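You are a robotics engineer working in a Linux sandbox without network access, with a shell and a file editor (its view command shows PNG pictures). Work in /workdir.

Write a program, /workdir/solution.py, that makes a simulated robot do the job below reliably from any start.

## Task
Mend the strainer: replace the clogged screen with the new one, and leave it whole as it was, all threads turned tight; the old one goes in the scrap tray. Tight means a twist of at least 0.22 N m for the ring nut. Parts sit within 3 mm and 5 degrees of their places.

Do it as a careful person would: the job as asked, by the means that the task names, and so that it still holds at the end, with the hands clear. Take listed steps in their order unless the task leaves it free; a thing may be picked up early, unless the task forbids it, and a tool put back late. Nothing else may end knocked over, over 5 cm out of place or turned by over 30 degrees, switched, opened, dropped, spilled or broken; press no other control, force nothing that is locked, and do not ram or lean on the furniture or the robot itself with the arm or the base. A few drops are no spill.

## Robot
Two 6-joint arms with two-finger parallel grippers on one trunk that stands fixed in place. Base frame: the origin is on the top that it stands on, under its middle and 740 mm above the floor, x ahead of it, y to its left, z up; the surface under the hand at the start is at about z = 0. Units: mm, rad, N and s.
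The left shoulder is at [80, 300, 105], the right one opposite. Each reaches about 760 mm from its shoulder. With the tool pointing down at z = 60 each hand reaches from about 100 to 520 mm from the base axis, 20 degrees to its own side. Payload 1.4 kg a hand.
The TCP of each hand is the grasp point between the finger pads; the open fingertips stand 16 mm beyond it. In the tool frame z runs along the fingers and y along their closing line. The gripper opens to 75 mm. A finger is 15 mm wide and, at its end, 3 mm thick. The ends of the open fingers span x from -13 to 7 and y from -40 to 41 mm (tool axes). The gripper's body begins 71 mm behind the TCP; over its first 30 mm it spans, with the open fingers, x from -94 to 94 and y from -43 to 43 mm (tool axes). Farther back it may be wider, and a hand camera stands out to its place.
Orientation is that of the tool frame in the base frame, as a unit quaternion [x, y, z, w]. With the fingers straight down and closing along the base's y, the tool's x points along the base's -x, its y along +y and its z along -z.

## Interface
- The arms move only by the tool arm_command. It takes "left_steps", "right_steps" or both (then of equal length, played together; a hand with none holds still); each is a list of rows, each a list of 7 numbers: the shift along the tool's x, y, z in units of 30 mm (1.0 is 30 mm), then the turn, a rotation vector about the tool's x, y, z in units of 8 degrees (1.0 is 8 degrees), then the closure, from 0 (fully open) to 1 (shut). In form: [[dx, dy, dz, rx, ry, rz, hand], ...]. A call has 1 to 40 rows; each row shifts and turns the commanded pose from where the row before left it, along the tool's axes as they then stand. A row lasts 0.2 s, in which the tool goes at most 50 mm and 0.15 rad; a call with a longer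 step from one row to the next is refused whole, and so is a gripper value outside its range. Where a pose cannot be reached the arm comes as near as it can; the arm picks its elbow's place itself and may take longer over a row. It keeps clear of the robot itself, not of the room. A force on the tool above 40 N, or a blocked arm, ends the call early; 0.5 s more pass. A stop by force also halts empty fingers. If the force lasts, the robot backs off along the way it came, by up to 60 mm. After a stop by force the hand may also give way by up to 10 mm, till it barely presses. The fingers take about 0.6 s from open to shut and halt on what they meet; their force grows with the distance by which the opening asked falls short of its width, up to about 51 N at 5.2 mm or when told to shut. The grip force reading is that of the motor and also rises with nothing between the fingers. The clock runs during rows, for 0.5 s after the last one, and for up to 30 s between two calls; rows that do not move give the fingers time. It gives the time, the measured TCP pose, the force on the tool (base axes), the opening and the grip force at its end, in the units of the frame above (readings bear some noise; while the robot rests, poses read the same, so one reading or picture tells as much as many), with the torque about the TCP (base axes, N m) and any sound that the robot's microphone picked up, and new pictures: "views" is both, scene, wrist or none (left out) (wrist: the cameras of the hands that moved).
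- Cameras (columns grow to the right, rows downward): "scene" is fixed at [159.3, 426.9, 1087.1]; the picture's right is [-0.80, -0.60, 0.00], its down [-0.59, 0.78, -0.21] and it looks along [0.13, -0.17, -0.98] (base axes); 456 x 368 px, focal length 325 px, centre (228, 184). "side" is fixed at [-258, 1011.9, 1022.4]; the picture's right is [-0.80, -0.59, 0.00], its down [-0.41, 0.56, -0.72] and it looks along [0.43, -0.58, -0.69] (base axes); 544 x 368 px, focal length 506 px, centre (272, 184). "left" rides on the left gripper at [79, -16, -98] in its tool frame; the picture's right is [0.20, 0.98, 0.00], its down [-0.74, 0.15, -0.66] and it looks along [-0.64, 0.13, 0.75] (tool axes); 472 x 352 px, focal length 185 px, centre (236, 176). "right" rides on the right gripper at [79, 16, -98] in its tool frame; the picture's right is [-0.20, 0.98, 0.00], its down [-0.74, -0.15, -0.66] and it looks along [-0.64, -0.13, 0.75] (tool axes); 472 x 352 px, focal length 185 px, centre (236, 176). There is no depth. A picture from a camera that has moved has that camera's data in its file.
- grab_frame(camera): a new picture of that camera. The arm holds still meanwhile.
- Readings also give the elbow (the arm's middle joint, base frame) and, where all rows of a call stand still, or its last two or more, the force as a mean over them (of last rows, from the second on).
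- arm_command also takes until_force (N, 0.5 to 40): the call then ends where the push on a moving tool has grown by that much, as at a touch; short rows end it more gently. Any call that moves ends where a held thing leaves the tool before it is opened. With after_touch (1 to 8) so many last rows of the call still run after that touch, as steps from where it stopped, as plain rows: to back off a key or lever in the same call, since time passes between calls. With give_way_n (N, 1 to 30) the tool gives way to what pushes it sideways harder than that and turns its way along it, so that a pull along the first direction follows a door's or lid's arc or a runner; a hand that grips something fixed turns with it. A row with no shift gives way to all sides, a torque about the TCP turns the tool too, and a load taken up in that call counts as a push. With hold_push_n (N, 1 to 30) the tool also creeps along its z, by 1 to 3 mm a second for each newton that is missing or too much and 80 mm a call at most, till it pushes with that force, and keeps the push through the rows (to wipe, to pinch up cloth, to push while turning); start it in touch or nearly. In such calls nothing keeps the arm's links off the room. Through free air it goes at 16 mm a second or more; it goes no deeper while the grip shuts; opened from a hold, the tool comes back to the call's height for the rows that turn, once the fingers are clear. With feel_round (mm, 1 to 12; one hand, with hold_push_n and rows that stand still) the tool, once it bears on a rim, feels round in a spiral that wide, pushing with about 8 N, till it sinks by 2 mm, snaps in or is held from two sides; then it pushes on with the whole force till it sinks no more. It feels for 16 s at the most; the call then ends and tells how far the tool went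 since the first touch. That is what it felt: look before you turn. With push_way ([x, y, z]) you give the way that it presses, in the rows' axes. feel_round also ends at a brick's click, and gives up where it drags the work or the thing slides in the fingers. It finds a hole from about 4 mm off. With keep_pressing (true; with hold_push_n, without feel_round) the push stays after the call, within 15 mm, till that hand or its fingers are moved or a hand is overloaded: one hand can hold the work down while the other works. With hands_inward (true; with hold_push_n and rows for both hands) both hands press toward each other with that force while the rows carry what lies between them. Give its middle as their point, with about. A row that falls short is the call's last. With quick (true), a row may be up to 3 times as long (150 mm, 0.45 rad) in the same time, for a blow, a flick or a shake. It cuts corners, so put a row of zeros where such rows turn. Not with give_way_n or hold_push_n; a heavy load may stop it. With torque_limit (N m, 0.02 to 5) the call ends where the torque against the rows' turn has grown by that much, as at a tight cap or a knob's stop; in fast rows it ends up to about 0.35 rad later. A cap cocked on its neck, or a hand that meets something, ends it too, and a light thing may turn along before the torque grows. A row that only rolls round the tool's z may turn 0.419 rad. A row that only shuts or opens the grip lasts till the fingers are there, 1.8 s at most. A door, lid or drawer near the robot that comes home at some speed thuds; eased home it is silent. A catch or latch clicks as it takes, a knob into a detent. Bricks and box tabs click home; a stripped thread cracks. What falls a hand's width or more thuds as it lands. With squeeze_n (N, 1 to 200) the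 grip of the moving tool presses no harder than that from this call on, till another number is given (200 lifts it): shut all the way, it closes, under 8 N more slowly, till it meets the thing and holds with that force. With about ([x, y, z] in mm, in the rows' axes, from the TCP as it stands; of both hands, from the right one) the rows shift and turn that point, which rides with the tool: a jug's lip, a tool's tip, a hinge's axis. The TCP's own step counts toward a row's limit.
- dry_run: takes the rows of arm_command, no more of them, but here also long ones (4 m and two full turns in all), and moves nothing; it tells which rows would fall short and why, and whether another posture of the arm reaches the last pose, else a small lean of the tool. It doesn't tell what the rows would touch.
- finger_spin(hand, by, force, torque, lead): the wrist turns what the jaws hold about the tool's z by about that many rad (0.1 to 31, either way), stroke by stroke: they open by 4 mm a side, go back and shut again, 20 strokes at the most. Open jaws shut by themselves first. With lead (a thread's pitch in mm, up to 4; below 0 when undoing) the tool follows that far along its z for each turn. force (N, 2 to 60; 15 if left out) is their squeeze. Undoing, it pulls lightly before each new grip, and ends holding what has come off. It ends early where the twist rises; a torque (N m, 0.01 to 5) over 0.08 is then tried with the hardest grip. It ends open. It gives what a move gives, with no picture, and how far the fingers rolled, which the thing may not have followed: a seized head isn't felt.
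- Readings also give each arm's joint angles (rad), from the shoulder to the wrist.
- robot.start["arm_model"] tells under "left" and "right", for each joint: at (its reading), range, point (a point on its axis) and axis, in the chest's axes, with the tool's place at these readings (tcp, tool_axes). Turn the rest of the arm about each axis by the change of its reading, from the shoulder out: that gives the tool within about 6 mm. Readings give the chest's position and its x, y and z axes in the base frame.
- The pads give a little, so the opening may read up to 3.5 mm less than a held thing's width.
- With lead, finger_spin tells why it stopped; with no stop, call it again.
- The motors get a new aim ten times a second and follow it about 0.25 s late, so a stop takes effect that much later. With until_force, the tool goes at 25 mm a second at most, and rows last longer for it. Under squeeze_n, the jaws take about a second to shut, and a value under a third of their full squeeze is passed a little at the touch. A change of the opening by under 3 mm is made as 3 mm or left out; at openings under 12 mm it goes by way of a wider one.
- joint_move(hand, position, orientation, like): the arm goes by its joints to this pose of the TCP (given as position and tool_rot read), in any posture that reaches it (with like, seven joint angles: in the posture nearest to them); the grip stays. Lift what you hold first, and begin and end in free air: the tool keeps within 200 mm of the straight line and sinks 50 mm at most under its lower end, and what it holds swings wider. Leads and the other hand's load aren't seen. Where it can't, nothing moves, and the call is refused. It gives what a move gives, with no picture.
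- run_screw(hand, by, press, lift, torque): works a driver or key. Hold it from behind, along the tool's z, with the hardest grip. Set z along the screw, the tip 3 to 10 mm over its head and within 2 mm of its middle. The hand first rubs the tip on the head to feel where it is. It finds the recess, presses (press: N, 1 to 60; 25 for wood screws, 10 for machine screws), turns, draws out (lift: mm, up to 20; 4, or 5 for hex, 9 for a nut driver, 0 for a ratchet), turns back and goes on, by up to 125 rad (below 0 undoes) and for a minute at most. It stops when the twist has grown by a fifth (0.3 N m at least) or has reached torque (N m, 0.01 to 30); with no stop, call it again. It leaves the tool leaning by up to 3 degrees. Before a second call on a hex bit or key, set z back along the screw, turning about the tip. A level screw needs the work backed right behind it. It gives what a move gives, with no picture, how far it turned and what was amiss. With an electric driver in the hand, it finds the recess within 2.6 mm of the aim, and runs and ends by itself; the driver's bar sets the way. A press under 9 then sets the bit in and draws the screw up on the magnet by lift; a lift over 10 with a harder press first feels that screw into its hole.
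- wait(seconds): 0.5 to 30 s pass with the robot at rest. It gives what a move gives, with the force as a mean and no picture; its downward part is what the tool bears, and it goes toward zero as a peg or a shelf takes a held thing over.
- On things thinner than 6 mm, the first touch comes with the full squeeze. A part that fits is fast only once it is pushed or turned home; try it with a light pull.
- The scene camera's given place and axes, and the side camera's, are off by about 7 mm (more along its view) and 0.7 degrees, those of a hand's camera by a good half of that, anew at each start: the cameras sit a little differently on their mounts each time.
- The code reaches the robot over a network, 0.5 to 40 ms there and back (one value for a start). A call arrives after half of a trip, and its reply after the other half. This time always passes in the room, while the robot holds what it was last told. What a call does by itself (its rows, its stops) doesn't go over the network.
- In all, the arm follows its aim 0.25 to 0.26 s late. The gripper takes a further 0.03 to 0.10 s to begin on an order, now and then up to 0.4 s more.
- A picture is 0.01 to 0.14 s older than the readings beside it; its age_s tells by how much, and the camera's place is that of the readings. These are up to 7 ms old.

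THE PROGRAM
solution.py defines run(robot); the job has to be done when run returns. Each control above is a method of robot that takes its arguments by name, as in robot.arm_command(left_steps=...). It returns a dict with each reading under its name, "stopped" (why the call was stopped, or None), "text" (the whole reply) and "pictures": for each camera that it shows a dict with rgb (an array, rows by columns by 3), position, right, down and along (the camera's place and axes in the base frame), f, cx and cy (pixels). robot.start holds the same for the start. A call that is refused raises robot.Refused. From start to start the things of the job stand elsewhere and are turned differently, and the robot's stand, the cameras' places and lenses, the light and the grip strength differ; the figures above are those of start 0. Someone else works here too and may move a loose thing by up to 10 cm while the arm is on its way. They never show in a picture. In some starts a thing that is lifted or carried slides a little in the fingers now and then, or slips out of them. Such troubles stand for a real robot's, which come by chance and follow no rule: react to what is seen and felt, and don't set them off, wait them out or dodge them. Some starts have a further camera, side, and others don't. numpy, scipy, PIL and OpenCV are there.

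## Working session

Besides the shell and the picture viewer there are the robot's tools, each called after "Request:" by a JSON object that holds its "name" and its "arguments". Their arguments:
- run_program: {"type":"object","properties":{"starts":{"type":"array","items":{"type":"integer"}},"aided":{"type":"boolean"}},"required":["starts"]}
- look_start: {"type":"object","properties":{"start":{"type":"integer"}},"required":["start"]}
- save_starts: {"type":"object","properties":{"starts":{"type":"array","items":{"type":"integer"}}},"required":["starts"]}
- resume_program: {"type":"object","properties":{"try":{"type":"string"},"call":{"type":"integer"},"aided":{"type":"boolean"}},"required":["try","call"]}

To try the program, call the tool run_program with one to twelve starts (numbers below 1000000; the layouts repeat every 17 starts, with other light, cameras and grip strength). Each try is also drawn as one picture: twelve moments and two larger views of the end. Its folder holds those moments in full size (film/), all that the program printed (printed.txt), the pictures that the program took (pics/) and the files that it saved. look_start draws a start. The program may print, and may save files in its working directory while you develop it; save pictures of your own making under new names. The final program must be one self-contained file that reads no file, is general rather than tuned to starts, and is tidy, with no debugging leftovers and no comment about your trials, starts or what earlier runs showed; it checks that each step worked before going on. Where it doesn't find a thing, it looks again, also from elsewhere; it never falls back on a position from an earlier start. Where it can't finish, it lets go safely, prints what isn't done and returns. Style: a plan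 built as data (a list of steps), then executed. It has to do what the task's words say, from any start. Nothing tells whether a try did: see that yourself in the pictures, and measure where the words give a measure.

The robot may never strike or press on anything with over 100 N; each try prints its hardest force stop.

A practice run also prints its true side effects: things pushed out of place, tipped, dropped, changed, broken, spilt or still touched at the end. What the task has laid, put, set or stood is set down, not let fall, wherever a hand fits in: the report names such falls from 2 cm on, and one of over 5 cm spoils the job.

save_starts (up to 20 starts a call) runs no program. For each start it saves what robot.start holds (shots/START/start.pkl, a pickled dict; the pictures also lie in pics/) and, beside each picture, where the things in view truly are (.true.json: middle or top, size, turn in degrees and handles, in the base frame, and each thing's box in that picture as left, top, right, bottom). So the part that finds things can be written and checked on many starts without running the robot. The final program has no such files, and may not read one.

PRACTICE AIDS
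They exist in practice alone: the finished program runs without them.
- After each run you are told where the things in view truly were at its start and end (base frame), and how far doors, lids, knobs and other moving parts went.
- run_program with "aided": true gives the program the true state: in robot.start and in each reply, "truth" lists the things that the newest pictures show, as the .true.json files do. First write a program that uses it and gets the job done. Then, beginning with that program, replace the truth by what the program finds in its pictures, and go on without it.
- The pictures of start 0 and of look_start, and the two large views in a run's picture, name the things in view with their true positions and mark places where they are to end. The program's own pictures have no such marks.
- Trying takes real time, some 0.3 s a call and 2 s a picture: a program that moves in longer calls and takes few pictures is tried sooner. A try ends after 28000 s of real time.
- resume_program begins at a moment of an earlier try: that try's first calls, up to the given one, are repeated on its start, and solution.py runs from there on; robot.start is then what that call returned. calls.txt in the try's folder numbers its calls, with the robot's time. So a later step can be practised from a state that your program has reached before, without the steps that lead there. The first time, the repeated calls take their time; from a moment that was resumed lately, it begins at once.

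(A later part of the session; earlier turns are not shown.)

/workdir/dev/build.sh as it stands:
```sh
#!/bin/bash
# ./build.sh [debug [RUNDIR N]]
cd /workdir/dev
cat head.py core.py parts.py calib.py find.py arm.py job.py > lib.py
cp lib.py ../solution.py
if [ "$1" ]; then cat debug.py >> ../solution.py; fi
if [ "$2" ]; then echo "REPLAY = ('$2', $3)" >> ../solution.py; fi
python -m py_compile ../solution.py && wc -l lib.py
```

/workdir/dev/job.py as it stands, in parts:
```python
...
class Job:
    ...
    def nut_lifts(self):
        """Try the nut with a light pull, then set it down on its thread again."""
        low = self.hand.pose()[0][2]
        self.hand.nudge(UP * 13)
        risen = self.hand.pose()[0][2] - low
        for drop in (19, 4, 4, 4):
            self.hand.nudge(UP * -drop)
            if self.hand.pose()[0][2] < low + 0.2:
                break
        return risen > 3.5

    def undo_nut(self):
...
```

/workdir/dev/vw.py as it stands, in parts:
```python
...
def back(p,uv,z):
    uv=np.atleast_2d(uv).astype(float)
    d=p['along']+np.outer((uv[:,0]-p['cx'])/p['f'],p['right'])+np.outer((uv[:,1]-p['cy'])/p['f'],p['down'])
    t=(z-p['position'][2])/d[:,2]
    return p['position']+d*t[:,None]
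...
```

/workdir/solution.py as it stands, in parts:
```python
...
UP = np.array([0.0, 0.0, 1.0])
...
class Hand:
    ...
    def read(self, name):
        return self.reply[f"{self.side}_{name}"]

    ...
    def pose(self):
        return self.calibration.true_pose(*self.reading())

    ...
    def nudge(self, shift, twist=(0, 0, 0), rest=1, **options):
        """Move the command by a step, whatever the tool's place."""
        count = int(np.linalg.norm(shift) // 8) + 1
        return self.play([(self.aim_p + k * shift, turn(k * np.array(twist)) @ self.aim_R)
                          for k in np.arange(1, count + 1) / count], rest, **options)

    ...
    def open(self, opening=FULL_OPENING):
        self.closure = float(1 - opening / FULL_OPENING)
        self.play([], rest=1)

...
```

```bash
cd /workdir; sed -n 85,150p runs/047_start0/log.txt | cut -c1-260; cat runs/047_start0/printed.txt | head -30; cat dev/x16.py
```

```text
 41 t86 n18 P [308.3 349.5  71.3] lag [ 1.  -0.1 -2.4] F [-1.6, 0.3, -0.4] Tz 0.0 gap 74.9 
 42 t88 n1 P [307.6 349.5  70.9] lag [ 0.3 -0.1 -2.8] F [2.5, 0.9, 1.8] Tz 0.07 gap 57.3 
 43 t93 n19 P [307.3 349.4  71.8] lag [ 0.1 -0.2 -2.8] F [0.7, -0.7, 0.6] Tz -0.09 gap 57.3 
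 44 t94 n1 P [307.8 349.3  71.8] lag [ 0.6 -0.3 -2.9] F [0.9, -0.1, 0.8] Tz -0.06 gap 74.9 
 45 t98 n18 P [307.4 349.6  71.6] lag [ 0.2  0.  -3. ] F [-1.7, -0.6, -0.9] Tz 0.04 gap 74.9 
 46 t99 n1 P [307.4 349.7  71.6] lag [ 0.2  0.1 -3. ] F [0.1, 0.5, -0.1] Tz -0.01 gap 56.6 
 47 t104 n19 P [307.3 349.4  72.6] lag [ 0.  -0.2 -2.9] F [0.9, 2.0, 0.1] Tz -0.05 gap 56.6 
 48 t104 n1 P [307.5 349.4  72.6] lag [ 0.2 -0.2 -2.9] F [0.9, -0.1, 0.2] Tz -0.06 gap 74.9 
 49 t109 n18 P [308.7 350.3  71.7] lag [ 1.5  0.7 -3.8] F [1.8, 0.4, 0.2] Tz 0.05 gap 74.9 
 50 t110 n1 P [306.6 350.1  71.1] lag [-0.7  0.5 -4.4] F [-0.3, 0.2, 0.1] Tz 0.03 gap 57.0 
 51 t115 n19 P [307.1 348.6  72.1] lag [-0.2 -1.  -4.2] F [-2.0, 1.5, 0.4] Tz -0.09 gap 57.0 
 > nut_lifts
  52 t116 n3 P [305.9 348.6  72.7] lag [ -1.4  -1.  -16.6] F [-2.1, -2.3, -8.3] Tz -0.08 gap 57.3 
  53 t117 n4 P [307.3 349.   72.1] lag [ 0.  -0.6  1.8] F [3.4, 1.1, 5.8] Tz -0.07 gap 57.3 
 < nut_lifts False 
 54 t118 n1 P [305.7 348.   68.1] lag [-1.7 -1.6 -2.2] F [-0.4, -0.9, 0.9] Tz -0.04 gap 74.9 
 55 t122 n18 P [308.8 349.6  72.1] lag [ 1.5  0.  -4.3] F [1.9, -0.5, 1.2] Tz 0.04 gap 74.9 
 56 t124 n1 P [307.8 348.9  72.2] lag [ 0.6 -0.7 -4.2] F [1.3, 1.2, 0.3] Tz 0.0 gap 56.6 
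 57 t128 n19 P [307.6 349.9  73.1] lag [ 0.3  0.3 -4.2] F [-0.1, 0.6, 0.9] Tz -0.01 gap 56.6 
 > nut_lifts
  58 t130 n3 P [306.8 349.6  83.5] lag [-0.4  0.  -6.8] F [-1.2, -0.6, -1.0] Tz -0.03 gap 56.6 
  59 t131 n4 P [307.6 350.3  74.5] lag [0.3 0.7 3.2] F [2.4, 0.1, 9.1] Tz -0.05 gap 56.6 
  60 t132 n2 P [307.7 349.9  74.4] lag [0.4 0.3 7.1] F [2.5, 1.7, 11.1] Tz -0.02 gap 56.6 
  61 t133 n2 P [307.8 349.6  74.1] lag [ 0.5  0.  10.8] F [2.8, 2.4, 13.7] Tz -0.02 gap 56.6 
  62 t134 n2 P [307.6 349.9  73.8] lag [ 0.3  0.3 14.5] F [1.5, 0.8, 15.3] Tz -0.02 gap 56.6 
 < nut_lifts True 
 > leave_nut
  63 t134 n1 P [305.7 348.6  65.9] lag [-1.7 -1.   6.7] F [-1.3, -0.7, 0.6] Tz -0.01 gap 74.6 stopped in row 1 (left hand): the force on the tool passed its limit at 40 N (the readings are from after the stop); the commanded pose is now the measured one stops 
  64 t137 n11 P [308.3 351.1 108.8] lag [ 1.1  1.6 -3.2] F [-3.7, 0.4, -1.5] Tz 0.03 gap 74.6  stops so far: 1, the hardest at 40 N
  65 t138 n4 P [308.3 350.4 156.4] lag [ 1.   0.8 -3.6] F [-2.7, -0.9, -2.1] Tz 0.01 gap 74.6  stops so far: 1, the hardest at 40 N
> bring bowl table
 > keep_track
  66 look scene scre[351, 609, 39] y78 t0 stra[300, 350, 93] y-90 t0 ring[300, 350, 70] y-48 t0 clog[300, 350, 83] y-90 t0 scra[300, 80, 20] y-90 t0
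 > free_place bowl (0.35,0.45,0.25)
 < free_place [236.7 529.3   0. ] 
 > take_out bowl [236.7 529.3   0. ]
  > choose_grip bowl [306.7 349.3  58. ] [236.7 529.3   0. ]
  < choose_grip (0.35,0) 
  > travel [306.7 349.3 160. ] R
   67 t140 n5 P [307.8 350.3 159.3] lag [ 0.6  0.7 -0.8] F [0.8, 1.0, 1.0] Tz 0.0 gap 74.6  stops so far: 1, the hardest at 40 N
  > sight
   68 look left scre[351, 609, 39] y78 t0 stra[300, 350, 93] y-90 t0 ring[300, 350, 70] y-48 t0 clog[300, 350, 83] y-90 t0 scra[300, 80, 20] y-90 t0
     cam [-0.3  0.3 -0.5  0.1  0.1  0.2] {plate:(51,1.00)}
  < sight view 
  69 t142 n4 P [309.  350.5 109.9] lag [1.8 0.9 0.9] F [0.0, -0.3, 0.7] Tz 0.04 gap 74.6  stops so far: 1, the hardest at 40 N
  70 t142 n1 P [307.1 349.1 106.7] lag [ 1.7  0.5 -1.6] F [1.0, 0.1, 1.2] Tz -0.01 gap 74.6  stops so far: 1, the hardest at 40 N
  71 t143 n1 P [306.9 349.3 108.1] lag [ 1.8  0.5 -2. ] F [-0.1, 0.5, 0.4] Tz -0.02 gap 74.6  stops so far: 1, the hardest at 40 N
  > close_on bowl
   72 t145 n1 P [306.9 349.3 108.4] lag [ 1.8  0.5 -1.7] F [0.8, 0.1, 0.1] Tz 0.02 gap 39.4  stops so far: 1, the hardest at 40 N
  < close_on None {bowl:hand[17.5  0.  47.3][-19.8  -0.  -53.8]}
  73 t147 n8 P [305.6 349.1 129.1] lag [ 0.5  0.3 -3.9] F [-0.5, 0.3, -1.6] Tz -0.01 gap 39.4  stops so far: 1, the hardest at 40 N
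  74 t150 n8 P [305.5 349.3 195.8] lag [ 0.3  0.4 -3.2] F [-0.2, -0.5, -2.1] Tz 0.02 gap 39.4  stops so far: 1, the hardest at 40 N
  75 look left scre[351, 609, 39] y78 t0 stra[299, 350, 181] y-91 t0 ring[300, 350, 149] y-48 t0 clog[300, 350, 83] y-90 t0 scra[300, 80, 20] y-90 t0
  > measure_hold view
     part [18.4 -0.5 52.2] [-18.5  -0.1 -54.2] (60,0.98)
  < measure_hold True {bowl:hand[16.4 -0.5 46.5][-18.5  -0.1 -54.2]}
 < take_out None {bowl:hand[16.4 -0.5 46.5][-18.5  -0.1 -54.2]}
 > park bowl
  > free_place bowl (0.33)
  < free_place [236.7 529.3   0. ] 
  > set_down [236.7 529.3   0. ]
   > travel [236.7 530.1  89.3] R
    76 t153 n14 P [239.1 530.1  89.5] lag [2.4 0.  0.2] F [0.9, 0.2, -0.2] Tz 0.03 gap 39.4  stops so far: 1, the hardest at 40 N
   77 look left scre[351, 609, 39] y78 t0 stra[231, 530, 73] y-50 t1 ring[232, 530, 42] y-7 t1 clog[300, 350, 83] y-90 t0
   > measure_hold view
      part [18.2 -0.3 52.4] [-18.2  -0.1 -54.3] (60,0.98)
put the bowl and its nut back: the bowl has slid down in the fingers
The strainer is mended.

_plain = _run
LAYOUTS = {0:(351,609),1:(258,465),2:(285,219),3:(365,133),4:(246,191),5:(228,156),6:(302,438),7:(265,469),8:(375,291),9:(101,146),10:(225,97),11:(178,168),12:(235,153),13:(216,383),14:(281,480),15:(151,190),16:(343,569)}
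def _slide(part, kind, dz, tilt=0):
    f = Job.close_on; done = []
    def close_on(self, p):
        if p is part and self.places[p].kind == kind and not done:
            done.append(1); log("** FAULT slide")
            P, R = self.hand.pose(); _, foot, axis = self.places[p]
            self.hand.nudge(UP * dz, R[:, 1] * tilt); self.hand.shut(25); self.hand.nudge(UP * 6)
            self.places[p] = Place("hand", (foot - P) @ R * [1, 0, 1], unit(axis @ R * [1, 0, 1]))
        else: f(self, p)
    Job.close_on = close_on
def _drop_back(share):
    f, done = Job.travel, []
    def travel(self, P, R, short=0.0):
        if self.held() is not BOWL or done or not short: return f(self, P, R, short)
        done.append(1)
        H, robot = self.hand, self.hand.robot
        def dropping(poses):
            k = max(1, int(share * len(poses))); log("** FAULT drop", k, len(poses))
            class Fake:
                Refused = robot.Refused
                def arm_command(_, left_steps, **o):
                    return robot.arm_command(left_steps=[r[:6] + [1.0 if i < k else 0.0] for i, r in enumerate(left_steps)], **o)
            H.robot = Fake(); H.follow(poses[:k + 1], 3); H.robot = robot; H.closure = 0.0
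            H.nudge(UP * 25); H.shut(25); self.check_hold()
        self.go = dropping
        try: f(self, P, R, short)
        finally: del self.go
    Job.travel = travel
def _unseen():
    f, done = flatten, []
    def g(view, mask, centre, yaw, half, step):
        X, v = f(view, mask, centre, yaw, half, step)
        if half == 12 and not done: done.append(1); log("** FAULT unseen", v.mean()); v = v * 0
        return X, v
    globals()["flatten"] = g
def _run(robot):
    c = {o["name"]: o["centre"] for o in robot.start["truth"] if "centre" in o}["screen"]
    s = min(LAYOUTS, key=lambda k: np.hypot(LAYOUTS[k][0] - c[0], LAYOUTS[k][1] - c[1]))
    FAULTS[s](); _plain(robot)
FAULTS = {0: lambda: _slide(BOWL, "table", 20), 1: lambda: _slide(BOWL, "strainer", 18), 6: lambda: _slide(NEW_SCREEN, "table", 18),
          5: lambda: _slide(BOWL, "table", 9), 7: _unseen, 11: lambda: _slide(BOWL, "strainer", 20, 0.1),
          2: lambda: _drop_back(0.55), 3: lambda: _drop_back(0.4), 4: lambda: _drop_back(0.7), 8: lambda: _drop_back(0.5), 9: lambda: _drop_back(0.3), 10: lambda: _drop_back(0.6),
          12: lambda: _drop_back(0.45), 13: lambda: _drop_back(0.5), 14: lambda: _drop_back(0.6), 15: lambda: _drop_back(0.35), 16: lambda: _drop_back(0.8)}
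```

```bash
cd /workdir/dev; cat head.py arm.py
```

```text
"""Mend the strainer: undo the nut, swap the screen, refit the bowl and turn the nut tight.

The overhead camera finds the things. The hand's camera then measures the arm against the
strainer's plate, and measures each part before it is gripped and before it is fitted.
Units are mm, rad, N and N m.
"""
from collections import namedtuple
from itertools import product

import cv2
import numpy as np
from scipy.spatial.transform import Rotation

UP = np.array([0.0, 0.0, 1.0])
LEVEL = np.array([1.0, 1.0, 0.0])

PLATE = np.array([85.0, 48.0, 10.0])    # half length, half width, height
TRAY = np.array([85.0, 60.0, 40.0])
PIPE_Z, NECK_TOP = 27.0, 64.0
NUT_R, NUT_H, PITCH = 29.0, 20.0, 2.5
NUT_TOP, NUT_LOOSE = 72.0, 80.0         # the nut's top when it is home, and on the start of its thread
TIGHT = 0.4                             # twist to reach, beyond the wrist's friction
SWING = 1.1                             # the wrist's stroke on the nut, to either side
RAISING_TILT = -0.6                     # the tool's lean on a fallen screen; a quarter turn outward then stands it up
LYING_PLAY = 22.0                       # how much wider than a fallen screen the fingers open

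# Coloured outlines, as bands of (radius, height).
NUT = ((0, 0), (28.5, 0), (NUT_R, 0.5), (NUT_R, 19), (28, NUT_H), (20.7, NUT_H)),
TUBE = ((0, 0), (12.3, 0), (13.8, 1.5), (13.8, 20), (13.8, 39), (13.8, 58), (13.8, 76.5), (12.3, 78), (0, 78)),
RINGS = ((0, 0), (12.3, 0), (13.8, 1.5), (13.8, 12)), ((13.8, 66), (13.8, 76.5), (12.3, 78), (0, 78))

# grip: height above its foot at which a part is held; seat: height of its foot in the strainer;
# lift: room needed above it; profiles: its outline; hang: how far that lies below the foot when lifted;
# crown: the outline that shows in the strainer; sure: the share of it that has to be seen there.
Part = namedtuple("Part", "name colour width length grip seat lift profiles hang crown sure")
BOWL = Part("bowl", "red", 40.5, 71.0, 51.0, 58.0, 90.0, NUT, 6.0, NUT, 0.5)
OLD_SCREEN = Part("clogged screen", "olive", 28.0, 78.0, 59.0, 44.0, 62.0, TUBE, 0.0, RINGS[1:], 0.36)
NEW_SCREEN = Part("new screen", "blue", 28.0, 78.0, 59.0, 44.0, 62.0, RINGS, 0.0, RINGS[1:], 0.5)

# Straight pieces of the open fingers' outline as the left camera sees them (tool frame).
FINGER_EDGES = np.array([
    [[-1.4, -37.5, 13.9], [-25.3, -37.5, -19.7]], [[11.2, -43.0, -13.6], [9.7, -40.5, 6.6]],
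    [[3.3, -57.0, -31.9], [12.9, -44.0, -22.2]], [[-31.6, 37.5, -19.3], [-5.7, 37.5, 14.9]],
    [[7.4, 40.5, 10.6], [9.1, 42.5, -10.7]], [[9.9, 43.5, -17.7], [7.6, 54.0, -35.4]]])
FULL_OPENING = 75.0
SHORT = "fell short"


class Trouble(Exception):
    """A step didn't work; it may be tried again."""


# ---------------------------------------------------------------- the arm

def hand_points(opening):
    """Points on the outside of the fingers and of the gripper's body (tool frame)."""
    g = opening / 2
    lines = [[(-8, g + 3, 16), (-32, g + 3, -20), (-40, g + 3, -60)], [(4, g + 3, 16), (12, g + 8, -20), (10, g + 30, -45)],
             [(-4, g, 16), (-4, g, -20), (-4, g + 30, -60)],
             [(-94, 0, -71), (-94, 43, -71), (0, 43, -71), (94, 30, -71), (94, 0, -71)]]
    X = np.vstack([np.linspace(a, b, 6) for line in lines for a, b in zip(line, line[1:])])
    return np.vstack([X, X * [1, -1, 1]])


class Hand:
    """One arm, moved in true coordinates."""

    def __init__(self, robot, side):
        self.robot, self.side = robot, side
        self.chain = Chain(robot.start, side)
        self.reply = robot.start
        _, self.aim_p, self.aim_R = self.reading()
        self.closure = 0.0
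        self.trim = np.zeros((2, 3))    # shift and turn by which the command has to lead the soft joints
        view = View(robot.start["pictures"][side])
        self.calibration = Calibration(self.chain, self.aim_R.T @ view.R, self.aim_R.T @ (view.t - self.aim_p))

    def read(self, name):
        return self.reply[f"{self.side}_{name}"]

    def reading(self):
        return (np.array(self.read("joint angles"))[self.chain.used], np.array(self.read("position"), float),
                Rotation.from_quat(self.read("tool_rot")).as_matrix())

    def pose(self):
        return self.calibration.true_pose(*self.reading())

    def heading(self, P):
        return np.arctan2(*(P - self.chain.base)[1::-1])

    def radius(self, P):
        return np.linalg.norm((P - self.chain.base)[..., :2], axis=-1)

    def axes_at(self, P, lean, roll=0.0):
        return tool_axes(self.heading(P), lean, roll)

    def aim_for(self, P, R):
        """The reading at which the tool truly has this pose, its joint angles and their distance from the limits."""
        p, r, q = P, R, None
        for _ in range(3):
            q, margin = self.chain.inverse(p, r, q)
            true_p, true_R = self.calibration.true_pose(q, p, r)
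            p, r = p + P - true_p, R @ true_R.T @ r
        return p, r, q, margin

    def camera_from_shoulder(self, p, R):
        shoulder = self.chain.base + turn(UP * self.heading(p)) @ [20, 0, 105]
        return p + R @ self.calibration.mount_t - shoulder

    def wrist(self, q):
        return self.chain.forward(q)[2][3:]

    def reaches(self, P, R):
        """Whether the joints allow a pose, with the hand clear of the arm's own base and of the trunk."""
        p, r, q, margin = self.aim_for(P, R)
        sliders = p + np.array([[0, 67, -50], [0, -67, -50]]) @ r.T
        camera = self.camera_from_shoulder(p, r)
        return (margin > 0.06 and np.linalg.norm(camera) > 80 and (camera[2] > 0 or np.hypot(*camera[:2]) > 100)
                and self.radius(sliders).min() > 72 and np.linalg.norm(self.wrist(q)[:, :2], axis=1).min() > 95)

    def eased(self, P, R):
        """A pose, leaning outward as much farther as it takes to reach it."""
        across = np.cross(unit((P - self.chain.base) * LEVEL), UP)
        leaning = (turn(across * extra) @ R for extra in np.arange(0, 0.6, 0.04))
        return P, next((r for r in leaning if self.aim_for(P, r)[3] > 0.03), R)

    def play(self, aims, rest=0, **options):
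        """Command these poses, a row for each; gives why the arm was stopped, or None."""
        rows = []
        for p, R in aims:
            twist = Rotation.from_matrix(self.aim_R.T @ R).as_rotvec()
            count = int(np.ceil(max(np.linalg.norm(p - self.aim_p) / 48, np.linalg.norm(twist) / 0.145, 1)))
            for k in range(count):
                shift = (self.aim_R @ turn(twist * k / count)).T @ (p - self.aim_p) / count
                rows.append([*(shift / 30).tolist(), *(twist / count / np.radians(8)).tolist(), self.closure])
            self.aim_p, self.aim_R = p, R
        rows += [[0.0] * 6 + [self.closure]] * rest
        for first in range(0, len(rows), 40):
            try:
                self.reply = self.robot.arm_command(**{self.side + "_steps": rows[first:first + 40]}, **options)
            except self.robot.Refused as refusal:
                _, self.aim_p, self.aim_R = self.reading()
                raise Trouble(f"a move was refused: {refusal}") from refusal
            stopped = self.reply["stopped"] or (SHORT if "out of reach" in self.reply["text"] else None)
            if stopped:
                _, self.aim_p, self.aim_R = self.reading()
                return stopped
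        return None

    def follow(self, poses, rest=1, **options):
        aims = [self.aim_for(*self.eased(P, R))[:2] for P, R in poses]
        return self.play([(p + self.trim[0], turn(self.trim[1]) @ r) for p, r in aims], rest, **options)

    def line(self, P, R, step=25.0):
        """Poses along the straight way to a pose."""
        P0, R0 = self.pose()
        twist = turn_between(R, R0)
        count = int(np.ceil(max(np.linalg.norm(P - P0) / step, np.linalg.norm(twist) / 0.12, 1)))
        return [(P0 + (P - P0) * k, turn(twist * k) @ R0) for k in np.arange(1, count + 1) / count]

    def way(self, P, R):
        """Poses from here to a pose far off: as straight as keeps them off the arm's base, turning with the arm."""
        P0, R0 = self.pose()
        start, end = self.heading(P0), self.heading(P)
        least, middle = min(self.radius(P0), self.radius(P)), (P0 + P) / 2
        if abs(end - start) > 1.5:
            middle = self.chain.base + turn(UP * (start + end) / 2) @ [least, 0, middle[2]]
        first = turn(UP * -start) @ R0
        twist = turn_between(turn(UP * -end) @ R, first)
        counts = [int(max(np.linalg.norm(p - middle) / 25, np.linalg.norm(twist) / 0.24)) + 1 for p in (P0, P)]
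        points = np.vstack([np.linspace(P0, middle, counts[0], endpoint=False), np.linspace(middle, P, counts[1] + 1)])
        points += (points - self.chain.base) * LEVEL * np.maximum(0, least / self.radius(points) - 1)[:, None]
        return [(p, turn(UP * self.heading(p)) @ turn(twist * k) @ first) for p, k in zip(points, np.linspace(0, 1, len(points)))]

    def nudge(self, shift, twist=(0, 0, 0), rest=1, **options):
        """Move the command by a step, whatever the tool's place."""
        count = int(np.linalg.norm(shift) // 8) + 1
        return self.play([(self.aim_p + k * shift, turn(k * np.array(twist)) @ self.aim_R)
                          for k in np.arange(1, count + 1) / count], rest, **options)

    def anchor(self):
        """In free air, take the reading for the command if a stop has parted the two."""
        _, p, R = self.reading()
        if np.linalg.norm(p - self.aim_p) > 9:
            self.aim_p, self.aim_R, self.trim = p, R, np.zeros((2, 3))

    def settle(self, P, R, within=1.0):
        """Take up the lag of the soft joints."""
        for _ in range(5):
            p, r = self.pose()
            miss, twist = P - p, turn_between(R, r)
            if np.linalg.norm(miss * [1, 1, 0.5]) < within and np.linalg.norm(twist) < 0.015:
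                break
            self.nudge(0.8 * miss * min(1, 8 / np.linalg.norm(miss)), 0.7 * twist, rest=0)
        p, r, _, _ = self.aim_for(P, R)
        self.trim = np.array([np.clip((self.aim_p - p) * LEVEL, -9, 9), np.clip(turn_between(self.aim_R, r) * LEVEL, -0.04, 0.04)])

    def open(self, opening=FULL_OPENING):
        self.closure = float(1 - opening / FULL_OPENING)
        self.play([], rest=1)

    def shut(self, squeeze):
        self.closure = 1.0
        self.play([], rest=1, squeeze_n=squeeze)
        return self.read("finger_gap")

    def placed(self, picture):
        P, R = self.pose()
        mount_R, mount_t = self.calibration.mount()
        return View(picture, R @ mount_R, P + R @ mount_t)

    def look(self):
        return self.placed(self.robot.grab_frame(camera=self.side)["pictures"][self.side])
```

```bash
cd /workdir; for d in runs/042_* runs/047_*; do echo -n "$d: "; grep -B5 -A2 "< nut_lifts True" $d/log.txt | grep " P \[" | sed -E 's/.*P \[ *[-0-9.]+ +[-0-9.]+ +([-0-9.]+) *\] lag \[ *[-0-9.]+ +[-0-9.]+ +([-0-9.]+) *\] F \[[^,]+,[^,]+, ([-0-9.]+)\].*gap ([0-9.]+).*/\1(\2,F\3,g\4)/' | tr '\n' ' '; echo; done
```

```text
runs/042_start15: 77.1(0.9,F-1.4,g57.1) 78.(1.,F0.8,g57.1) 89.1(-0.9,F-1.2,g57.1) 77.2(6.2,F3.0,g57.1) 77.1(6.1,F1.3,g74.9) 
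runs/042_start42: 76.1(-0.4,F0.4,g57.1) 76.6(-0.8,F0.2,g57.1) 88.3(-2.1,F-0.4,g57.1) 75.8(4.4,F2.4,g57.1) 75.9(4.5,F-0.3,g75.0) 
runs/042_start44: 72.(-4.1,F0.9,g56.6) 73.(-4.,F-0.1,g56.6) 82.2(-7.8,F-1.4,g56.6) 72.5(1.4,F5.9,g56.6) 72.6(1.5,F-0.3,g75.0) 
runs/042_start5005: 77.(0.8,F-0.4,g57.4) 78.1(1.1,F1.0,g57.4) 88.6(-1.4,F-0.9,g57.4) 76.4(5.4,F3.7,g57.4) 76.2(5.2,F1.4,g75.0) 
runs/042_start53: 74.8(-1.2,F-0.1,g56.6) 75.8(-1.1,F-0.2,g56.6) 85.8(-4.2,F-1.5,g56.6) 75.1(4.3,F3.9,g56.6) 72.8(1.9,F0.2,g74.5) 
runs/042_start60: 76.4(-0.4,F-0.2,g57.1) 76.6(-1.,F1.1,g57.1) 86.8(-3.7,F-1.0,g57.1) 76.7(5.,F4.2,g57.1) 72.9(1.2,F0.7,g75.1) 
runs/042_start67: 81.(4.7,F0.2,g57.3) 82.9(5.7,F1.1,g57.3) 93.1(2.9,F-0.9,g57.3) 81.6(10.3,F3.7,g57.3) 80.1(8.9,F1.8,g74.9) 
runs/042_start77: 76.7(0.2,F-0.4,g57.0) 77.(-0.2,F0.4,g57.0) 87.4(-2.9,F-0.5,g57.0) 76.8(5.4,F5.0,g57.0) 73.6(2.3,F1.0,g74.9) 
runs/042_start78: 71.5(-4.6,F0.1,g56.4) 72.2(-4.8,F-0.2,g56.4) 82.5(-7.6,F-1.8,g56.4) 72.1(1.,F3.8,g56.4) 72.3(1.2,F0.5,g74.4) 
runs/042_start79: 73.2(-2.9,F0.4,g57.1) 73.1(-4.,F0.6,g57.0) 83.5(-6.5,F-0.8,g57.0) 72.2(1.3,F1.6,g57.0) 69.6(-1.2,F-0.4,g75.0) 
runs/042_start8: 73.5(-2.5,F-0.1,g57.2) 74.3(-2.6,F0.3,g57.2) 84.4(-5.4,F-1.0,g57.2) 73.6(2.7,F4.1,g57.2) 73.8(2.9,F0.4,g75.1) 
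runs/042_start80: 72.7(-3.5,F0.5,g57.1) 72.9(-4.2,F-0.2,g56.8) 83.1(-7.,F-1.3,g56.8) 72.3(1.2,F3.2,g56.8) 70.6(-0.5,F0.7,g74.8) 
runs/047_start0: 83.5(-6.8,F-1.0,g56.6) 74.5(3.2,F9.1,g56.6) 74.4(7.1,F11.1,g56.6) 74.1(10.8,F13.7,g56.6) 73.8(14.5,F15.3,g56.6) 65.9(6.7,F0.6,g74.6) 
runs/047_start1: 72.7(-3.5,F-0.8,g56.4) 74.6(-2.7,F1.1,g56.4) 85.3(-4.9,F-1.2,g56.4) 73.7(2.4,F1.8,g56.4) 70.4(-0.7,F0.7,g75.1) 
runs/047_start10: 73.5(-2.9,F0.5,g56.4) 74.4(-2.8,F-0.6,g56.4) 83.1(-7.1,F-2.2,g56.3) 73.4(2.2,F3.3,g56.4) 70.3(-0.9,F1.1,g75.0) 
runs/047_start11: 73.2(-2.9,F0.0,g57.0) 74.6(-2.4,F-1.2,g56.9) 86.1(-3.9,F-1.2,g56.9) 72.9(1.9,F4.0,g56.9) 69.5(-1.4,F0.8,g74.9) 
runs/047_start2: 75.3(-0.6,F-0.5,g56.8) 76.5(-0.4,F0.4,g56.5) 86.1(-3.9,F-0.5,g56.5) 75.4(4.6,F3.2,g56.5) 72.9(2.,F0.6,g74.5) 
runs/047_start3: 76.6(0.3,F0.5,g57.0) 77.1(-0.1,F-0.5,g57.0) 87.2(-3.,F-2.1,g57.0) 76.3(5.1,F3.6,g57.0) 73.7(2.6,F1.1,g74.9) 
runs/047_start4: 74.6(-2.1,F-0.6,g56.8) 75.4(-2.2,F-0.3,g56.8) 84.8(-5.7,F-0.5,g56.8) 74.8(3.2,F4.0,g56.5) 71.9(0.5,F0.1,g74.5) 
runs/047_start5: 75.5(-0.9,F0.2,g56.8) 75.9(-1.4,F0.4,g56.8) 86.3(-4.,F-1.2,g56.8) 75.1(3.8,F4.0,g56.8) 75.4(4.1,F-0.2,g74.8) 
runs/047_start6: 77.8(1.7,F0.0,g57.3) 78.7(1.8,F-0.1,g57.3) 89.(-0.9,F-1.6,g57.3) 78.3(7.3,F5.4,g57.3) 78.5(7.6,F-0.7,g75.0) 
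runs/047_start7: 75.5(-0.7,F-0.5,g57.0) 76.1(-1.,F0.4,g57.0) 87.3(-2.8,F-0.6,g57.0) 75.7(4.6,F4.4,g57.0) 72.5(1.4,F1.6,g75.0) 
runs/047_start8: 72.3(-3.9,F1.2,g57.0) 72.9(-4.1,F0.4,g57.0) 83.5(-6.5,F-1.0,g57.0) 72.1(1.,F3.0,g57.0) 72.4(1.3,F-0.9,g74.8) 
runs/047_start9: 74.8(-1.5,F0.6,g56.8) 74.8(-2.2,F0.7,g56.5) 85.4(-4.6,F-1.5,g56.5) 74.5(3.4,F2.5,g56.5) 73.1(1.8,F-0.2,g74.5) 
```

```bash
cd /workdir; for d in runs/042_* runs/047_*; do echo -n "$d: "; grep -B3 -A1 "< nut_lifts False" $d/log.txt | grep " P \[" | sed -E 's/.*P \[ *[-0-9.]+ +[-0-9.]+ +([-0-9.]+) *\] lag \[ *[-0-9.]+ +[-0-9.]+ +([-0-9.]+) *\] F \[[^,]+,[^,]+, ([-0-9.]+)\].*gap ([0-9.]+).*/\1(\2,F\3,g\4)/' | tr '\n' ' '; echo; done; cat dev/debug.py
```

```text
runs/042_start15: 77.9(-11.3,F-7.5,g57.1) 76.8(6.7,F4.5,g57.1) 74.9(4.8,F1.6,g74.9) 
runs/042_start42: 75.7(-13.7,F-9.6,g57.1) 74.8(4.3,F4.8,g57.1) 74.9(4.4,F-0.4,g75.0) 
runs/042_start44: 73.2(-15.9,F-8.8,g57.1) 72.3(2.1,F6.6,g57.1) 72.4(2.3,F-1.1,g75.0) 
runs/042_start5005: 75.5(-13.6,F-10.8,g57.0) 74.8(4.7,F3.8,g57.0) 72.8(2.7,F0.9,g75.0) 
runs/042_start53: 76.3(-12.8,F-12.2,g57.1) 75.2(5.1,F5.1,g57.1) 70.9(0.9,F-0.7,g75.0) 
runs/042_start60: 75.6(-13.,F-10.0,g57.5) 74.9(5.1,F5.1,g57.1) 72.1(2.3,F1.0,g75.1) 75.9(-13.6,F-8.7,g56.4) 75.3(4.6,F5.1,g56.4) 73.2(2.4,F1.4,g75.1) 
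runs/042_start67: 80.6(-8.8,F-10.9,g56.9) 79.8(9.3,F3.3,g56.9) 77.8(7.4,F0.8,g74.9) 
runs/042_start77: 76.6(-12.7,F-9.8,g57.0) 75.8(5.4,F4.0,g57.0) 72.2(1.8,F0.7,g74.9) 
runs/042_start78: 72.2(-16.9,F-9.9,g57.2) 71.5(1.3,F3.8,g57.2) 71.7(1.5,F-0.3,g75.2) 
runs/042_start79: 73.2(-16.2,F-8.0,g57.1) 72.(1.8,F3.4,g57.1) 67.9(-2.1,F0.0,g75.0) 
runs/042_start8: 74.1(-14.8,F-5.2,g57.0) 73.2(3.2,F3.8,g56.7) 72.7(2.7,F2.1,g74.8) 
runs/042_start80: 73.5(-15.7,F-9.6,g57.1) 72.2(2.,F5.7,g57.1) 68.7(-1.5,F0.3,g75.1) 
runs/047_start0: 72.7(-16.6,F-8.3,g57.3) 72.1(1.8,F5.8,g57.3) 68.1(-2.2,F0.9,g74.9) 
runs/047_start1: 73.1(-16.3,F-11.8,g57.2) 72.2(1.8,F4.4,g57.2) 70.3(-0.,F1.6,g75.1) 
runs/047_start10: 73.8(-15.6,F-9.0,g57.0) 73.(2.6,F4.8,g57.1) 73.2(2.8,F-0.6,g75.0) 
runs/047_start11: 74.4(-15.,F-8.3,g57.3) 73.(3.,F3.6,g57.3) 72.3(2.4,F-0.1,g75.0) 
runs/047_start2: 76.2(-13.2,F-7.4,g57.4) 75.(4.8,F5.3,g57.4) 71.8(1.7,F0.4,g75.1) 
runs/047_start3: 76.7(-12.7,F-9.7,g57.3) 75.7(5.4,F4.2,g57.3) 71.8(1.6,F0.3,g74.9) 
runs/047_start4: 75.(-14.5,F-6.3,g57.2) 74.2(3.5,F1.7,g57.2) 71.2(0.6,F0.7,g75.0) 
runs/047_start5: 75.7(-13.8,F-7.1,g57.4) 75.(4.6,F5.6,g57.4) 71.8(1.4,F0.6,g75.0) 
runs/047_start6: 78.1(-10.9,F-12.5,g56.8) 77.(7.,F4.5,g56.8) 77.2(7.2,F0.2,g74.8) 
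runs/047_start7: 75.9(-13.3,F-11.5,g57.0) 75.2(5.,F4.8,g57.0) 71.3(1.1,F-0.2,g75.0) 
runs/047_start8: 72.5(-16.5,F-7.6,g57.0) 71.6(1.5,F4.9,g57.0) 67.7(-2.4,F1.4,g75.1) 
runs/047_start9: 74.1(-14.8,F-9.9,g57.2) 73.3(3.2,F4.7,g57.2) 70.7(0.3,F-1.5,g75.0) 


# ---- development logging (not part of the final program)
import pickle, functools, traceback, time
np.set_printoptions(suppress=True, linewidth=250, precision=1)
LOG = []
_out = open("log.txt", "w")
_depth = [0]
def log(*a):
    print(" " * _depth[0] + " ".join(str(x) for x in a), file=_out, flush=True)
def _fmt(x):
    if isinstance(x, Part): return x.name
    if isinstance(x, Place): return "%s%s%s" % (x.kind, x.foot, np.degrees(x.axis))
    if isinstance(x, View): return "view"
    if isinstance(x, np.ndarray): return str(x) if x.ndim == 1 else "R"
    if isinstance(x, (float, np.floating)): return "%.2f" % x
    if isinstance(x, (tuple, list)): return "(" + ",".join(_fmt(v) for v in x[:8]) + ")"
    if isinstance(x, dict): return "{" + ",".join("%s:%s" % (_fmt(k), _fmt(v)) for k, v in x.items()) + "}"
    if isinstance(x, Hand): return x.side
    return str(x)
def _brief(r):
    return " ".join("%s%s y%s t%s" % (o["name"][:4], [int(v) for v in o["centre"]], int(o["yaw"]), o["tilt"]) for o in r.get("truth", []) if "centre" in o and o["name"] not in ("leaflet",))
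JOB = []
def _wrap(name):
    f = getattr(Job, name)
    @functools.wraps(f)
    def g(self, *a, **k):
        JOB[:] = [self]; before = dict(self.places)
        log(">", name, *map(_fmt, a)); _depth[0] += 1
        try:
            r = f(self, *a, **k)
        except Trouble as e:
            log("! Trouble", e); raise
        finally:
            _depth[0] -= 1
        ch = {p: v for p, v in self.places.items() if before.get(p) is not v}
        if r is not None or ch: log("<", name, _fmt(r), _fmt(ch) if ch else "")
        return r
    setattr(Job, name, g)
for _n in list(vars(Job)):
    if callable(getattr(Job, _n)) and _n not in ("__init__", "held", "obstacles", "body", "gaps", "clearance", "check_hold", "go", "move", "overheads", "overhead", "nut_pose", "stroke", "twist", "holding_pose", "can_serve", "foot_height", "grip_nut", "patches", "lost", "over_strainer", "idle", "room", "has_room", "free_places") and not _n.startswith("_"):
        _wrap(_n)
def _re(s): return s._replace(action=getattr(Job, s.action.__name__), redo=tuple(map(_re, s.redo)))
for _P in (PLAN, BEFORE_RETRY, ON_GIVING_UP): _P[:] = map(_re, _P)
_fc, _fp = fit_camera, fit_part
def fit_camera(*a, **k):
    r = _fc(*a, **k); log("  cam", r[0], _fmt(r[2])); return r
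def fit_part(*a, **k):
    r = _fp(*a, **k); log("  part", r[0], np.degrees(r[1]), _fmt(r[2])); return r
class Recorder:
    def __init__(self, robot, fed=()):
        self.robot, self.start, self.Refused, self.fed = robot, robot.start, robot.Refused, list(fed)
    def __getattr__(self, name):
        def call(**k):
            r = self.fed.pop(0) if self.fed else dict(getattr(self.robot, name)(**k))
            LOG.append((name, {a: b for a, b in k.items() if "steps" not in a}, None, r))
            if name == "grab_frame":
                log(len(LOG), "look", k["camera"], _brief(r))
            elif JOB:
                H = [h for h in JOB[0].hands if h.side + "_steps" in k][0]; old, H.reply = H.reply, r
                P, R = H.pose(); q, p, _ = H.reading(); H.reply = old
                log(len(LOG), "t%.0f" % r["clock"], "n%d" % len(k[H.side + "_steps"]), "P", P, "lag", p - H.aim_p, "F", r[H.side + "_force"], "Tz", r[H.side + "_ft_torque"][2], "gap", r[H.side + "_finger_gap"], r["stopped"] or "",
                    *[l for l in r["text"].split("\n") if not l.startswith(("left_", "right_", "clock", "chest", "left joints", "right joints", "taken", "stopped"))])
            return r
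        return call
_run = run
REPLAY = None
def run(robot):
    rec = Recorder(robot)
    if REPLAY:
        start, L = pickle.load(open("/workdir/runs/%s/log.pkl" % REPLAY[0], "rb"))
        rec.start, rec.fed = start, [l[3] for l in L[:REPLAY[1]]]
    try:
        _run(rec)
    except Exception:
        log(traceback.format_exc()); print(traceback.format_exc()[-600:])
    finally:
        pickle.dump((dict(rec.start), LOG), open("log.pkl", "wb"))
```

```bash
cd /workdir/dev; python - <<'E'
s=open('job.py').read()
old='''        for drop in (19, 4, 4, 4):
            self.hand.nudge(UP * -drop)
            if self.hand.pose()[0][2] < low + 0.2:
                break
        return risen > 3.5
'''
new='''        self.hand.nudge(UP * -19)
        if self.hand.pose()[0][2] > low + 0.2:
            self.hand.nudge(UP * -10)
            self.hand.nudge(UP * 10)
        return risen > 3.5
'''
assert old in s
s=s.replace(old,new).replace('then set it down on its thread again."""','then set it down on its thread again without leaning on it."""')
open('job.py','w').write(s)
E
./build.sh; cp ../solution.py ../keep/v7.py; wc -l ../solution.py; python -m pyflakes ../solution.py 2>&1 | head; grep -n "open(\|pickle\|truth\|import " ../solution.py
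cat core.py parts.py
```

```text
1514 lib.py
1514 ../solution.py
python3.13: No module named pyflakes
7:from collections import namedtuple
8:from itertools import product
10:import cv2
11:import numpy as np
12:from scipy.spatial.transform import Rotation
707:    def open(self, opening=FULL_OPENING):
1036:        self.hand.open()
1072:            self.hand.open()
1103:            self.hand.open()
1230:        hand.open(part.width + LYING_PLAY)
1307:        self.hand.open(opening)
1313:            self.hand.open()


# ---------------------------------------------------------------- geometry

def turn(v):
    """Rotation matrices for rotation vectors."""
    return Rotation.from_rotvec(v).as_matrix()


def turn_between(a, b):
    """Rotation vector, in outer axes, that takes orientation b to a."""
    return Rotation.from_matrix(a @ np.swapaxes(b, -1, -2)).as_rotvec()


def unit(v):
    return v / (np.linalg.norm(v, axis=-1, keepdims=True) + 1e-12)


def apply(R, v):
    return np.einsum("...ij,...j->...i", R, v)


def tool_axes(heading, lean, roll=0.0):
    """Tool pointing down, leaning outward along the heading, then rolled about the vertical."""
    return turn(UP * (heading + roll)) @ turn([0, -lean, 0]) @ np.diag([-1.0, 1.0, -1.0])


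class Chain:
    """The arm's nominal kinematics."""

    def __init__(self, start, side):
        m = start["arm_model"][side]
        self.used = [i for i, a in enumerate(m["axis"]) if np.linalg.norm(a) > 0.5]
        chest, origin = np.array(start["chest axes"], float).T, np.array(start["chest position"], float)
        self.at, self.limits = np.array(m["at"])[self.used], np.array(m["range"])[self.used]
        self.points = np.array(m["point"])[self.used] @ chest.T + origin
        self.axes = unit(np.array(m["axis"])[self.used] @ chest.T)
        self.tcp = chest @ m["tcp"] + origin
        self.tool = Rotation.from_matrix(chest @ np.array(m["tool_axes"]).T).as_matrix()
        self.base = self.points[0] * [1, 1, 0]
        self.span = np.linalg.norm(np.diff(self.points[1:4], axis=0), axis=1).sum()

    def forward(self, q):
        """TCP, tool axes, joint points and joint axes for one posture or a stack of them."""
        steps = turn(((q - self.at)[..., None] * self.axes).reshape(-1, 3)).reshape(q.shape + (3, 3))
        R, t, points, axes = np.eye(3), np.zeros(q.shape[:-1] + (3,)), [], []
        for i, (point, axis) in enumerate(zip(self.points, self.axes)):
            points.append(R @ point + t)
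            R = R @ steps[..., i, :, :]
            t = points[-1] - R @ point
            axes.append(R @ axis)
        return R @ self.tcp + t, R @ self.tool, np.stack(points, -2), np.stack(axes, -2)

    def inverse(self, p, R, q=None):
        """Joint angles for a pose, and their margin to the limits and to full stretch (below 0: out of reach)."""
        if q is None:
            d = p - self.base
            q = self.at.copy()
            q[0] += np.arctan2(d[1], d[0]) * self.axes[0, 2]
        for _ in range(40):
            tcp, tool, points, axes = self.forward(q)
            miss = np.r_[p - tcp, 200 * turn_between(R, tool)]
            if np.linalg.norm(miss) < 0.05:
                slack = self.span - np.linalg.norm(points[3] - points[1])
                return q, min(*(q - self.limits[:, 0]), *(self.limits[:, 1] - q), (slack - 5) / 130)
            J = np.vstack([np.cross(axes, tcp - points).T, 200 * axes.T])
            step = np.linalg.solve(J.T @ J + 4 * np.eye(6), J.T @ miss)
            q = q + step * min(1, 0.4 / np.abs(step).max())
        return q, -1.0


# ---------------------------------------------------------------- pictures

class View:
    """A picture with the pose of its camera."""

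    def __init__(self, picture, R=None, t=None):
        self.picture = picture
        self.rgb = picture["rgb"].astype(np.float32)
        self.f, self.centre = picture["f"], np.array([picture["cx"], picture["cy"]])
        given = np.c_[picture["right"], picture["down"], picture["along"]]
        self.R = Rotation.from_matrix(given).as_matrix() if R is None else R
        self.t = np.array(picture["position"], float) if t is None else t

    def project(self, X, nudge=None):
        """Pixels of points; nudge turns (per 200 mm) and shifts the camera first."""
        R, t = self.nudged(nudge) if nudge is not None else (self.R, self.t)
        Y = (X - t) @ R
        return self.centre + self.f * Y[..., :2] / np.maximum(Y[..., 2:], 1.0)

    def nudged(self, nudge):
        return turn(nudge[:3] / 200) @ self.R, self.t + nudge[3:]

    def rays(self, uv):
        xy = (np.asarray(uv, float) - self.centre) / self.f
        return np.concatenate([xy, np.ones_like(xy[..., :1])], -1) @ self.R.T

    def at_height(self, uv, z):
        d = self.rays(uv)
        return self.t + d * (z - self.t[2]) / np.minimum(d[..., 2:], -1e-3)

    def normals(self, X, tangent):
        """Pixels of outline points and their outward normals; tangents run anticlockwise as seen."""
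        uv = self.project(X)
        d = unit(self.project(X + tangent) - uv)
        return uv, np.c_[-d[:, 1], d[:, 0]]


def sample(image, uv):
    """Bilinear samples at an (n, m, 2) array of pixel places; NaN outside the picture."""
    uv = (uv - 0.5).astype(np.float32)
    return cv2.remap(image, uv[..., 0], uv[..., 1], cv2.INTER_LINEAR,
                     borderMode=cv2.BORDER_CONSTANT, borderValue=[np.nan] * 4)


def warmth(c):
    return (c[..., 0] - c[..., 2]) / (c.sum(-1) + 20)


def redness(c):
    return (c[..., 0] - c[..., 1]) / (c.sum(-1) + 20)


# Each kind of outline: a mix of colours that falls across it, and a test of the colours inside and outside.
OUTLINES = {
    "plate": ((0.3, 0.3, 0.4), lambda a, b: ((warmth(b) - warmth(a) > 0.025) & (a[..., 2] > 1.08 * b[..., 2])
                                             & (a.sum(-1) > 170) & (b.sum(-1) > 110))),
    "red": ((1.0, -1.0, 0), lambda a, b: (redness(a) > 0.15) & (redness(a) - redness(b) > 0.08)),
    "blue": ((-1.0, 0, 1.0), lambda a, b: (warmth(a) < -0.04) & (warmth(b) - warmth(a) > 0.08)),
    "dark": ((-1.0, 0, 0), lambda a, b: b[..., 0] > 1.4 * a[..., 0] + 5),
    "olive": ((-1.0, 0, 0), lambda a, b: (b[..., 0] > 1.15 * a[..., 0] + 3) & (warmth(a) > 0.05) & (redness(a) < 0.12)),
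}


def find_edges(view, kind, uv, normal, reach, gap=3.0):
    """Search along the normals for the outline; gives its places and which of them were found."""
    mix, test = OUTLINES[kind]
    pad = int(gap * 4)
    s = np.arange(-reach * 4 - pad, reach * 4 + pad + 1) / 4
    along = np.c_[-normal[:, 1], normal[:, 0]]
    colours = sum(sample(view.rgb, (uv + k * along)[:, None] + s[:, None] * normal[:, None]) for k in (-1, 0, 1)) / 3
    level = colours @ np.array(mix, np.float32)
    fall = np.nan_to_num(level[:, pad - 4:-pad - 4] - level[:, pad + 4:4 - pad])
    s = s[pad:-pad]
    score = fall * test(colours[:, :-2 * pad], colours[:, 2 * pad:]) * (1 - 0.3 * (s / reach) ** 2)
    best = score.argmax(1)
    rows = np.arange(len(uv))
    peak = fall[rows, best]
    weight = np.maximum(0, fall - 0.6 * peak[:, None]) * (np.abs(s - s[best, None]) < 1.7)
    found = (score[rows, best] > 4) & (best > 1) & (best < len(s) - 2) & (peak > 0.9 * (fall * (weight > 0)).max(1))
    offset = (weight * s).sum(1) / (weight.sum(1) + 1e-9)
    return uv + offset[:, None] * normal, found


def fit_outline(view, outline, pixels, x, prior, reaches):
    """Fit parameters x so that an outline meets the edges in the picture.

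    outline(x) gives (kind, key, pixels, normals, weight) groups, pixels(x, key) a group's pixels for
    other parameters, prior(x) further residuals. Gives x, its information matrix, and the count
    and share of the points that agree, by kind.
    """
    for reach in reaches:
        groups = []
        for kind, key, uv, normal, weight in outline(x):
            if len(uv):
                seen = np.isfinite(sample(view.rgb, uv[:, None] + np.array([-4, 4])[:, None] * normal[:, None])).all((1, 2))
                edge, found = find_edges(view, kind, uv, normal, reach)
                groups.append((kind, key, edge, normal, weight * found, seen))

        def misses(y):
            return [((pixels(y, key) - edge) * normal).sum(1) for _, key, edge, normal, _, _ in groups]

        weights = np.concatenate([g[4] for g in groups] + [[]])
        for _ in range(4):
            miss = np.concatenate(misses(x) + [[]])
            w = weights / np.sqrt(1 + (miss / (0.25 * reach)) ** 2) / max(1.0, reach / 3)
            total = lambda y: np.r_[w * np.concatenate(misses(y) + [[]]), prior(y)]
            r = total(x)
            J = np.array([(total(x + 0.01 * e) - r) / 0.01 for e in np.eye(len(x))]).T
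            x = x - np.linalg.solve(J.T @ J, J.T @ r)
    agree = {}
    for (kind, _, _, _, weight, seen), miss in zip(groups, misses(x)):
        agree[kind] = agree.get(kind, 0) + np.array([((weight > 0) & (np.abs(miss) < 1.0)).sum(), seen.sum()])
    return x, J[:len(w)].T @ J[:len(w)], {k: (n, n / max(m, 1)) for k, (n, m) in agree.items()}


def hidden(X, eye, centre, axis, radius, low, high):
    """Which points lie behind a cylinder."""
    d = unit(eye - X)
    P = X + np.arange(3, 200, 3.0)[:, None, None] * d - centre
    h = P @ axis
    return ((h > low) & (h < high) & ((P ** 2).sum(-1) - h ** 2 < radius ** 2)).any(0)


def frame_of(axis):
    """Axes whose z is the given one."""
    x = unit(np.cross(np.eye(3)[np.abs(axis).argmin()], axis))
    return np.c_[x, np.cross(axis, x), axis]


def rim_points(eye, profiles, count=48):
    """Visible outline of a round part in its own axes: points and tangents.

    A profile is a coloured band, listed as (radius, height) from its lower end up. Where
    it doesn't end on the axis, it borders on another colour; a hole at the top holds the bowl.
    """
    a = (np.arange(count) + 0.5) * 2 * np.pi / count
    out = np.c_[np.cos(a), np.sin(a), 0 * a]
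    points, tangents, outward = [], [], []
    for profile in profiles:
        corners = np.array(profile, float)
        faces = unit(np.diff(corners, axis=0))
        lit = [(out @ eye - r) * dz - (eye[2] - z) * dr > 0 for (r, z), (dr, dz) in zip(corners, faces)]
        for k, (r, z) in enumerate(corners):
            if k == 0 or k == len(faces):
                seen, (dr, dz) = lit[k and -1] & (r > 0), faces[-1] if k else -faces[0]
            else:
                seen, (dr, dz) = lit[k - 1] != lit[k], faces[k - 1] - faces[k]
            points.append(out[seen] * r + UP * z)
            tangents.append(np.cross(UP, out[seen]))
            outward.append(out[seen] * dr + UP * dz)
            if k and r == corners[k - 1, 0] and np.hypot(*eye[:2]) > r:
                for way in (-1, 1):
                    side = turn(UP * way * np.arccos(r / np.hypot(*eye[:2]))) @ unit(eye * [1, 1, 0])
                    points.append(side * r + np.outer(np.linspace(corners[k - 1, 1], z, 5)[1:-1], UP))
                    tangents.append(np.tile(UP, (3, 1)))
                    outward.append(np.tile(side, (3, 1)))
    X, T, out = np.vstack(points), np.vstack(tangents), np.vstack(outward)
    T = T * np.sign((np.cross(out, T) * (eye - X)).sum(1, keepdims=True))
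    radius, top = profiles[-1][-1]
    free = ~hidden(X, eye, np.zeros(3), UP, radius, top, top + 57)
    return X[free], T[free]


def fit_part(view, kind, profiles, foot, axis, prior, reaches=(8, 4, 2)):
    """Fit a round part's foot and axis to its outline; prior(foot, axis) gives further residuals."""
    frame = frame_of(axis)
    pose = lambda x: (foot + x[:3], frame @ turn([x[3] / 50, x[4] / 50, 0]))

    def outline(x):
        p, R = pose(x)
        X, T = rim_points((view.t - p) @ R, profiles)
        return [(kind, X, *view.normals(p + X @ R.T, T @ R.T), 1.0)]

    def pixels(x, X):
        p, R = pose(x)
        return view.project(p + X @ R.T)

    x, _, agree = fit_outline(view, outline, pixels, np.zeros(5), lambda x: prior(pose(x)[0], pose(x)[1][:, 2]), reaches)
    return pose(x)[0], pose(x)[1][:, 2], agree.get(kind, (0, 0.0))


def plate_outline(centre, yaw):
    along, across = turn(UP * yaw)[:, :2].T
    points, tangents = [], []
    for out, a, b in [(along, *PLATE[:2]), (-along, *PLATE[:2]), (across, *PLATE[1::-1]), (-across, *PLATE[1::-1])]:
        s = np.linspace(4 - b, b - 4, int(b / 2.2))
        points.append(centre + out * a + np.outer(s, np.cross(UP, out)) + UP * PLATE[2])
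        tangents.append(np.tile(np.cross(UP, out), (len(s), 1)))
    return np.vstack(points), np.vstack(tangents)


def fit_camera(view, centre, yaw, height, nut_top, covariance, reaches, start=None):
    """How the camera must be nudged to see the strainer where the picture has it."""
    whiten = np.linalg.inv(np.linalg.cholesky(covariance))
    X, T = plate_outline(centre, yaw)
    pipe = turn(UP * yaw)[:, 0]

    def outline(x):
        seen = View(view.picture, *view.nudged(x))
        free = ~(hidden(X, seen.t, centre, UP, 31, 0, min(height, 80)) | hidden(X, seen.t, centre, UP, 23, 0, height)
                 | hidden(X, seen.t, centre + UP * PIPE_Z, pipe, 12, -84, 84)
                 | hidden(X, seen.t, centre + UP * PIPE_Z, pipe, 19, -52, 52))
        groups = [("plate", X[free], *seen.normals(X[free], T[free]), 1.0)]
        if nut_top:
            foot = centre + UP * (nut_top - NUT_H)
            P, tangent = rim_points(seen.t - foot, BOWL.profiles)
            groups.append(("red", P + foot, *seen.normals(P + foot, tangent), 0.7))
        return groups

    x = np.zeros(6) if start is None else start
    return fit_outline(view, outline, lambda y, P: view.project(P, y), x, lambda y: whiten @ y, reaches)


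def fit_mount(view, side, gap):
    """The camera's place in the tool frame, from the outline of the open fingers."""
    edges = FINGER_EDGES if side == "left" else FINGER_EDGES[:, ::-1] * [1, -1, 1]
    edges = edges + np.sign(edges) * [0, (gap - 75) / 2, 0]
    share = np.linspace(0, 1, 8)[:, None]
    X = (edges[:, :1] * (1 - share) + edges[:, 1:] * share).reshape(-1, 3)
    T = np.repeat(unit(edges[:, 0] - edges[:, 1]), 8, 0)
    pixels = lambda y, _: view.project(X - y)
    outline = lambda y: [("dark", None, *view.normals(X - y, T), 1.0)]
    x, _, agree = fit_outline(view, outline, pixels, np.zeros(3), lambda y: y / 8, (13, 7, 3, 2))
    return view.t + x, agree["dark"][1]
```

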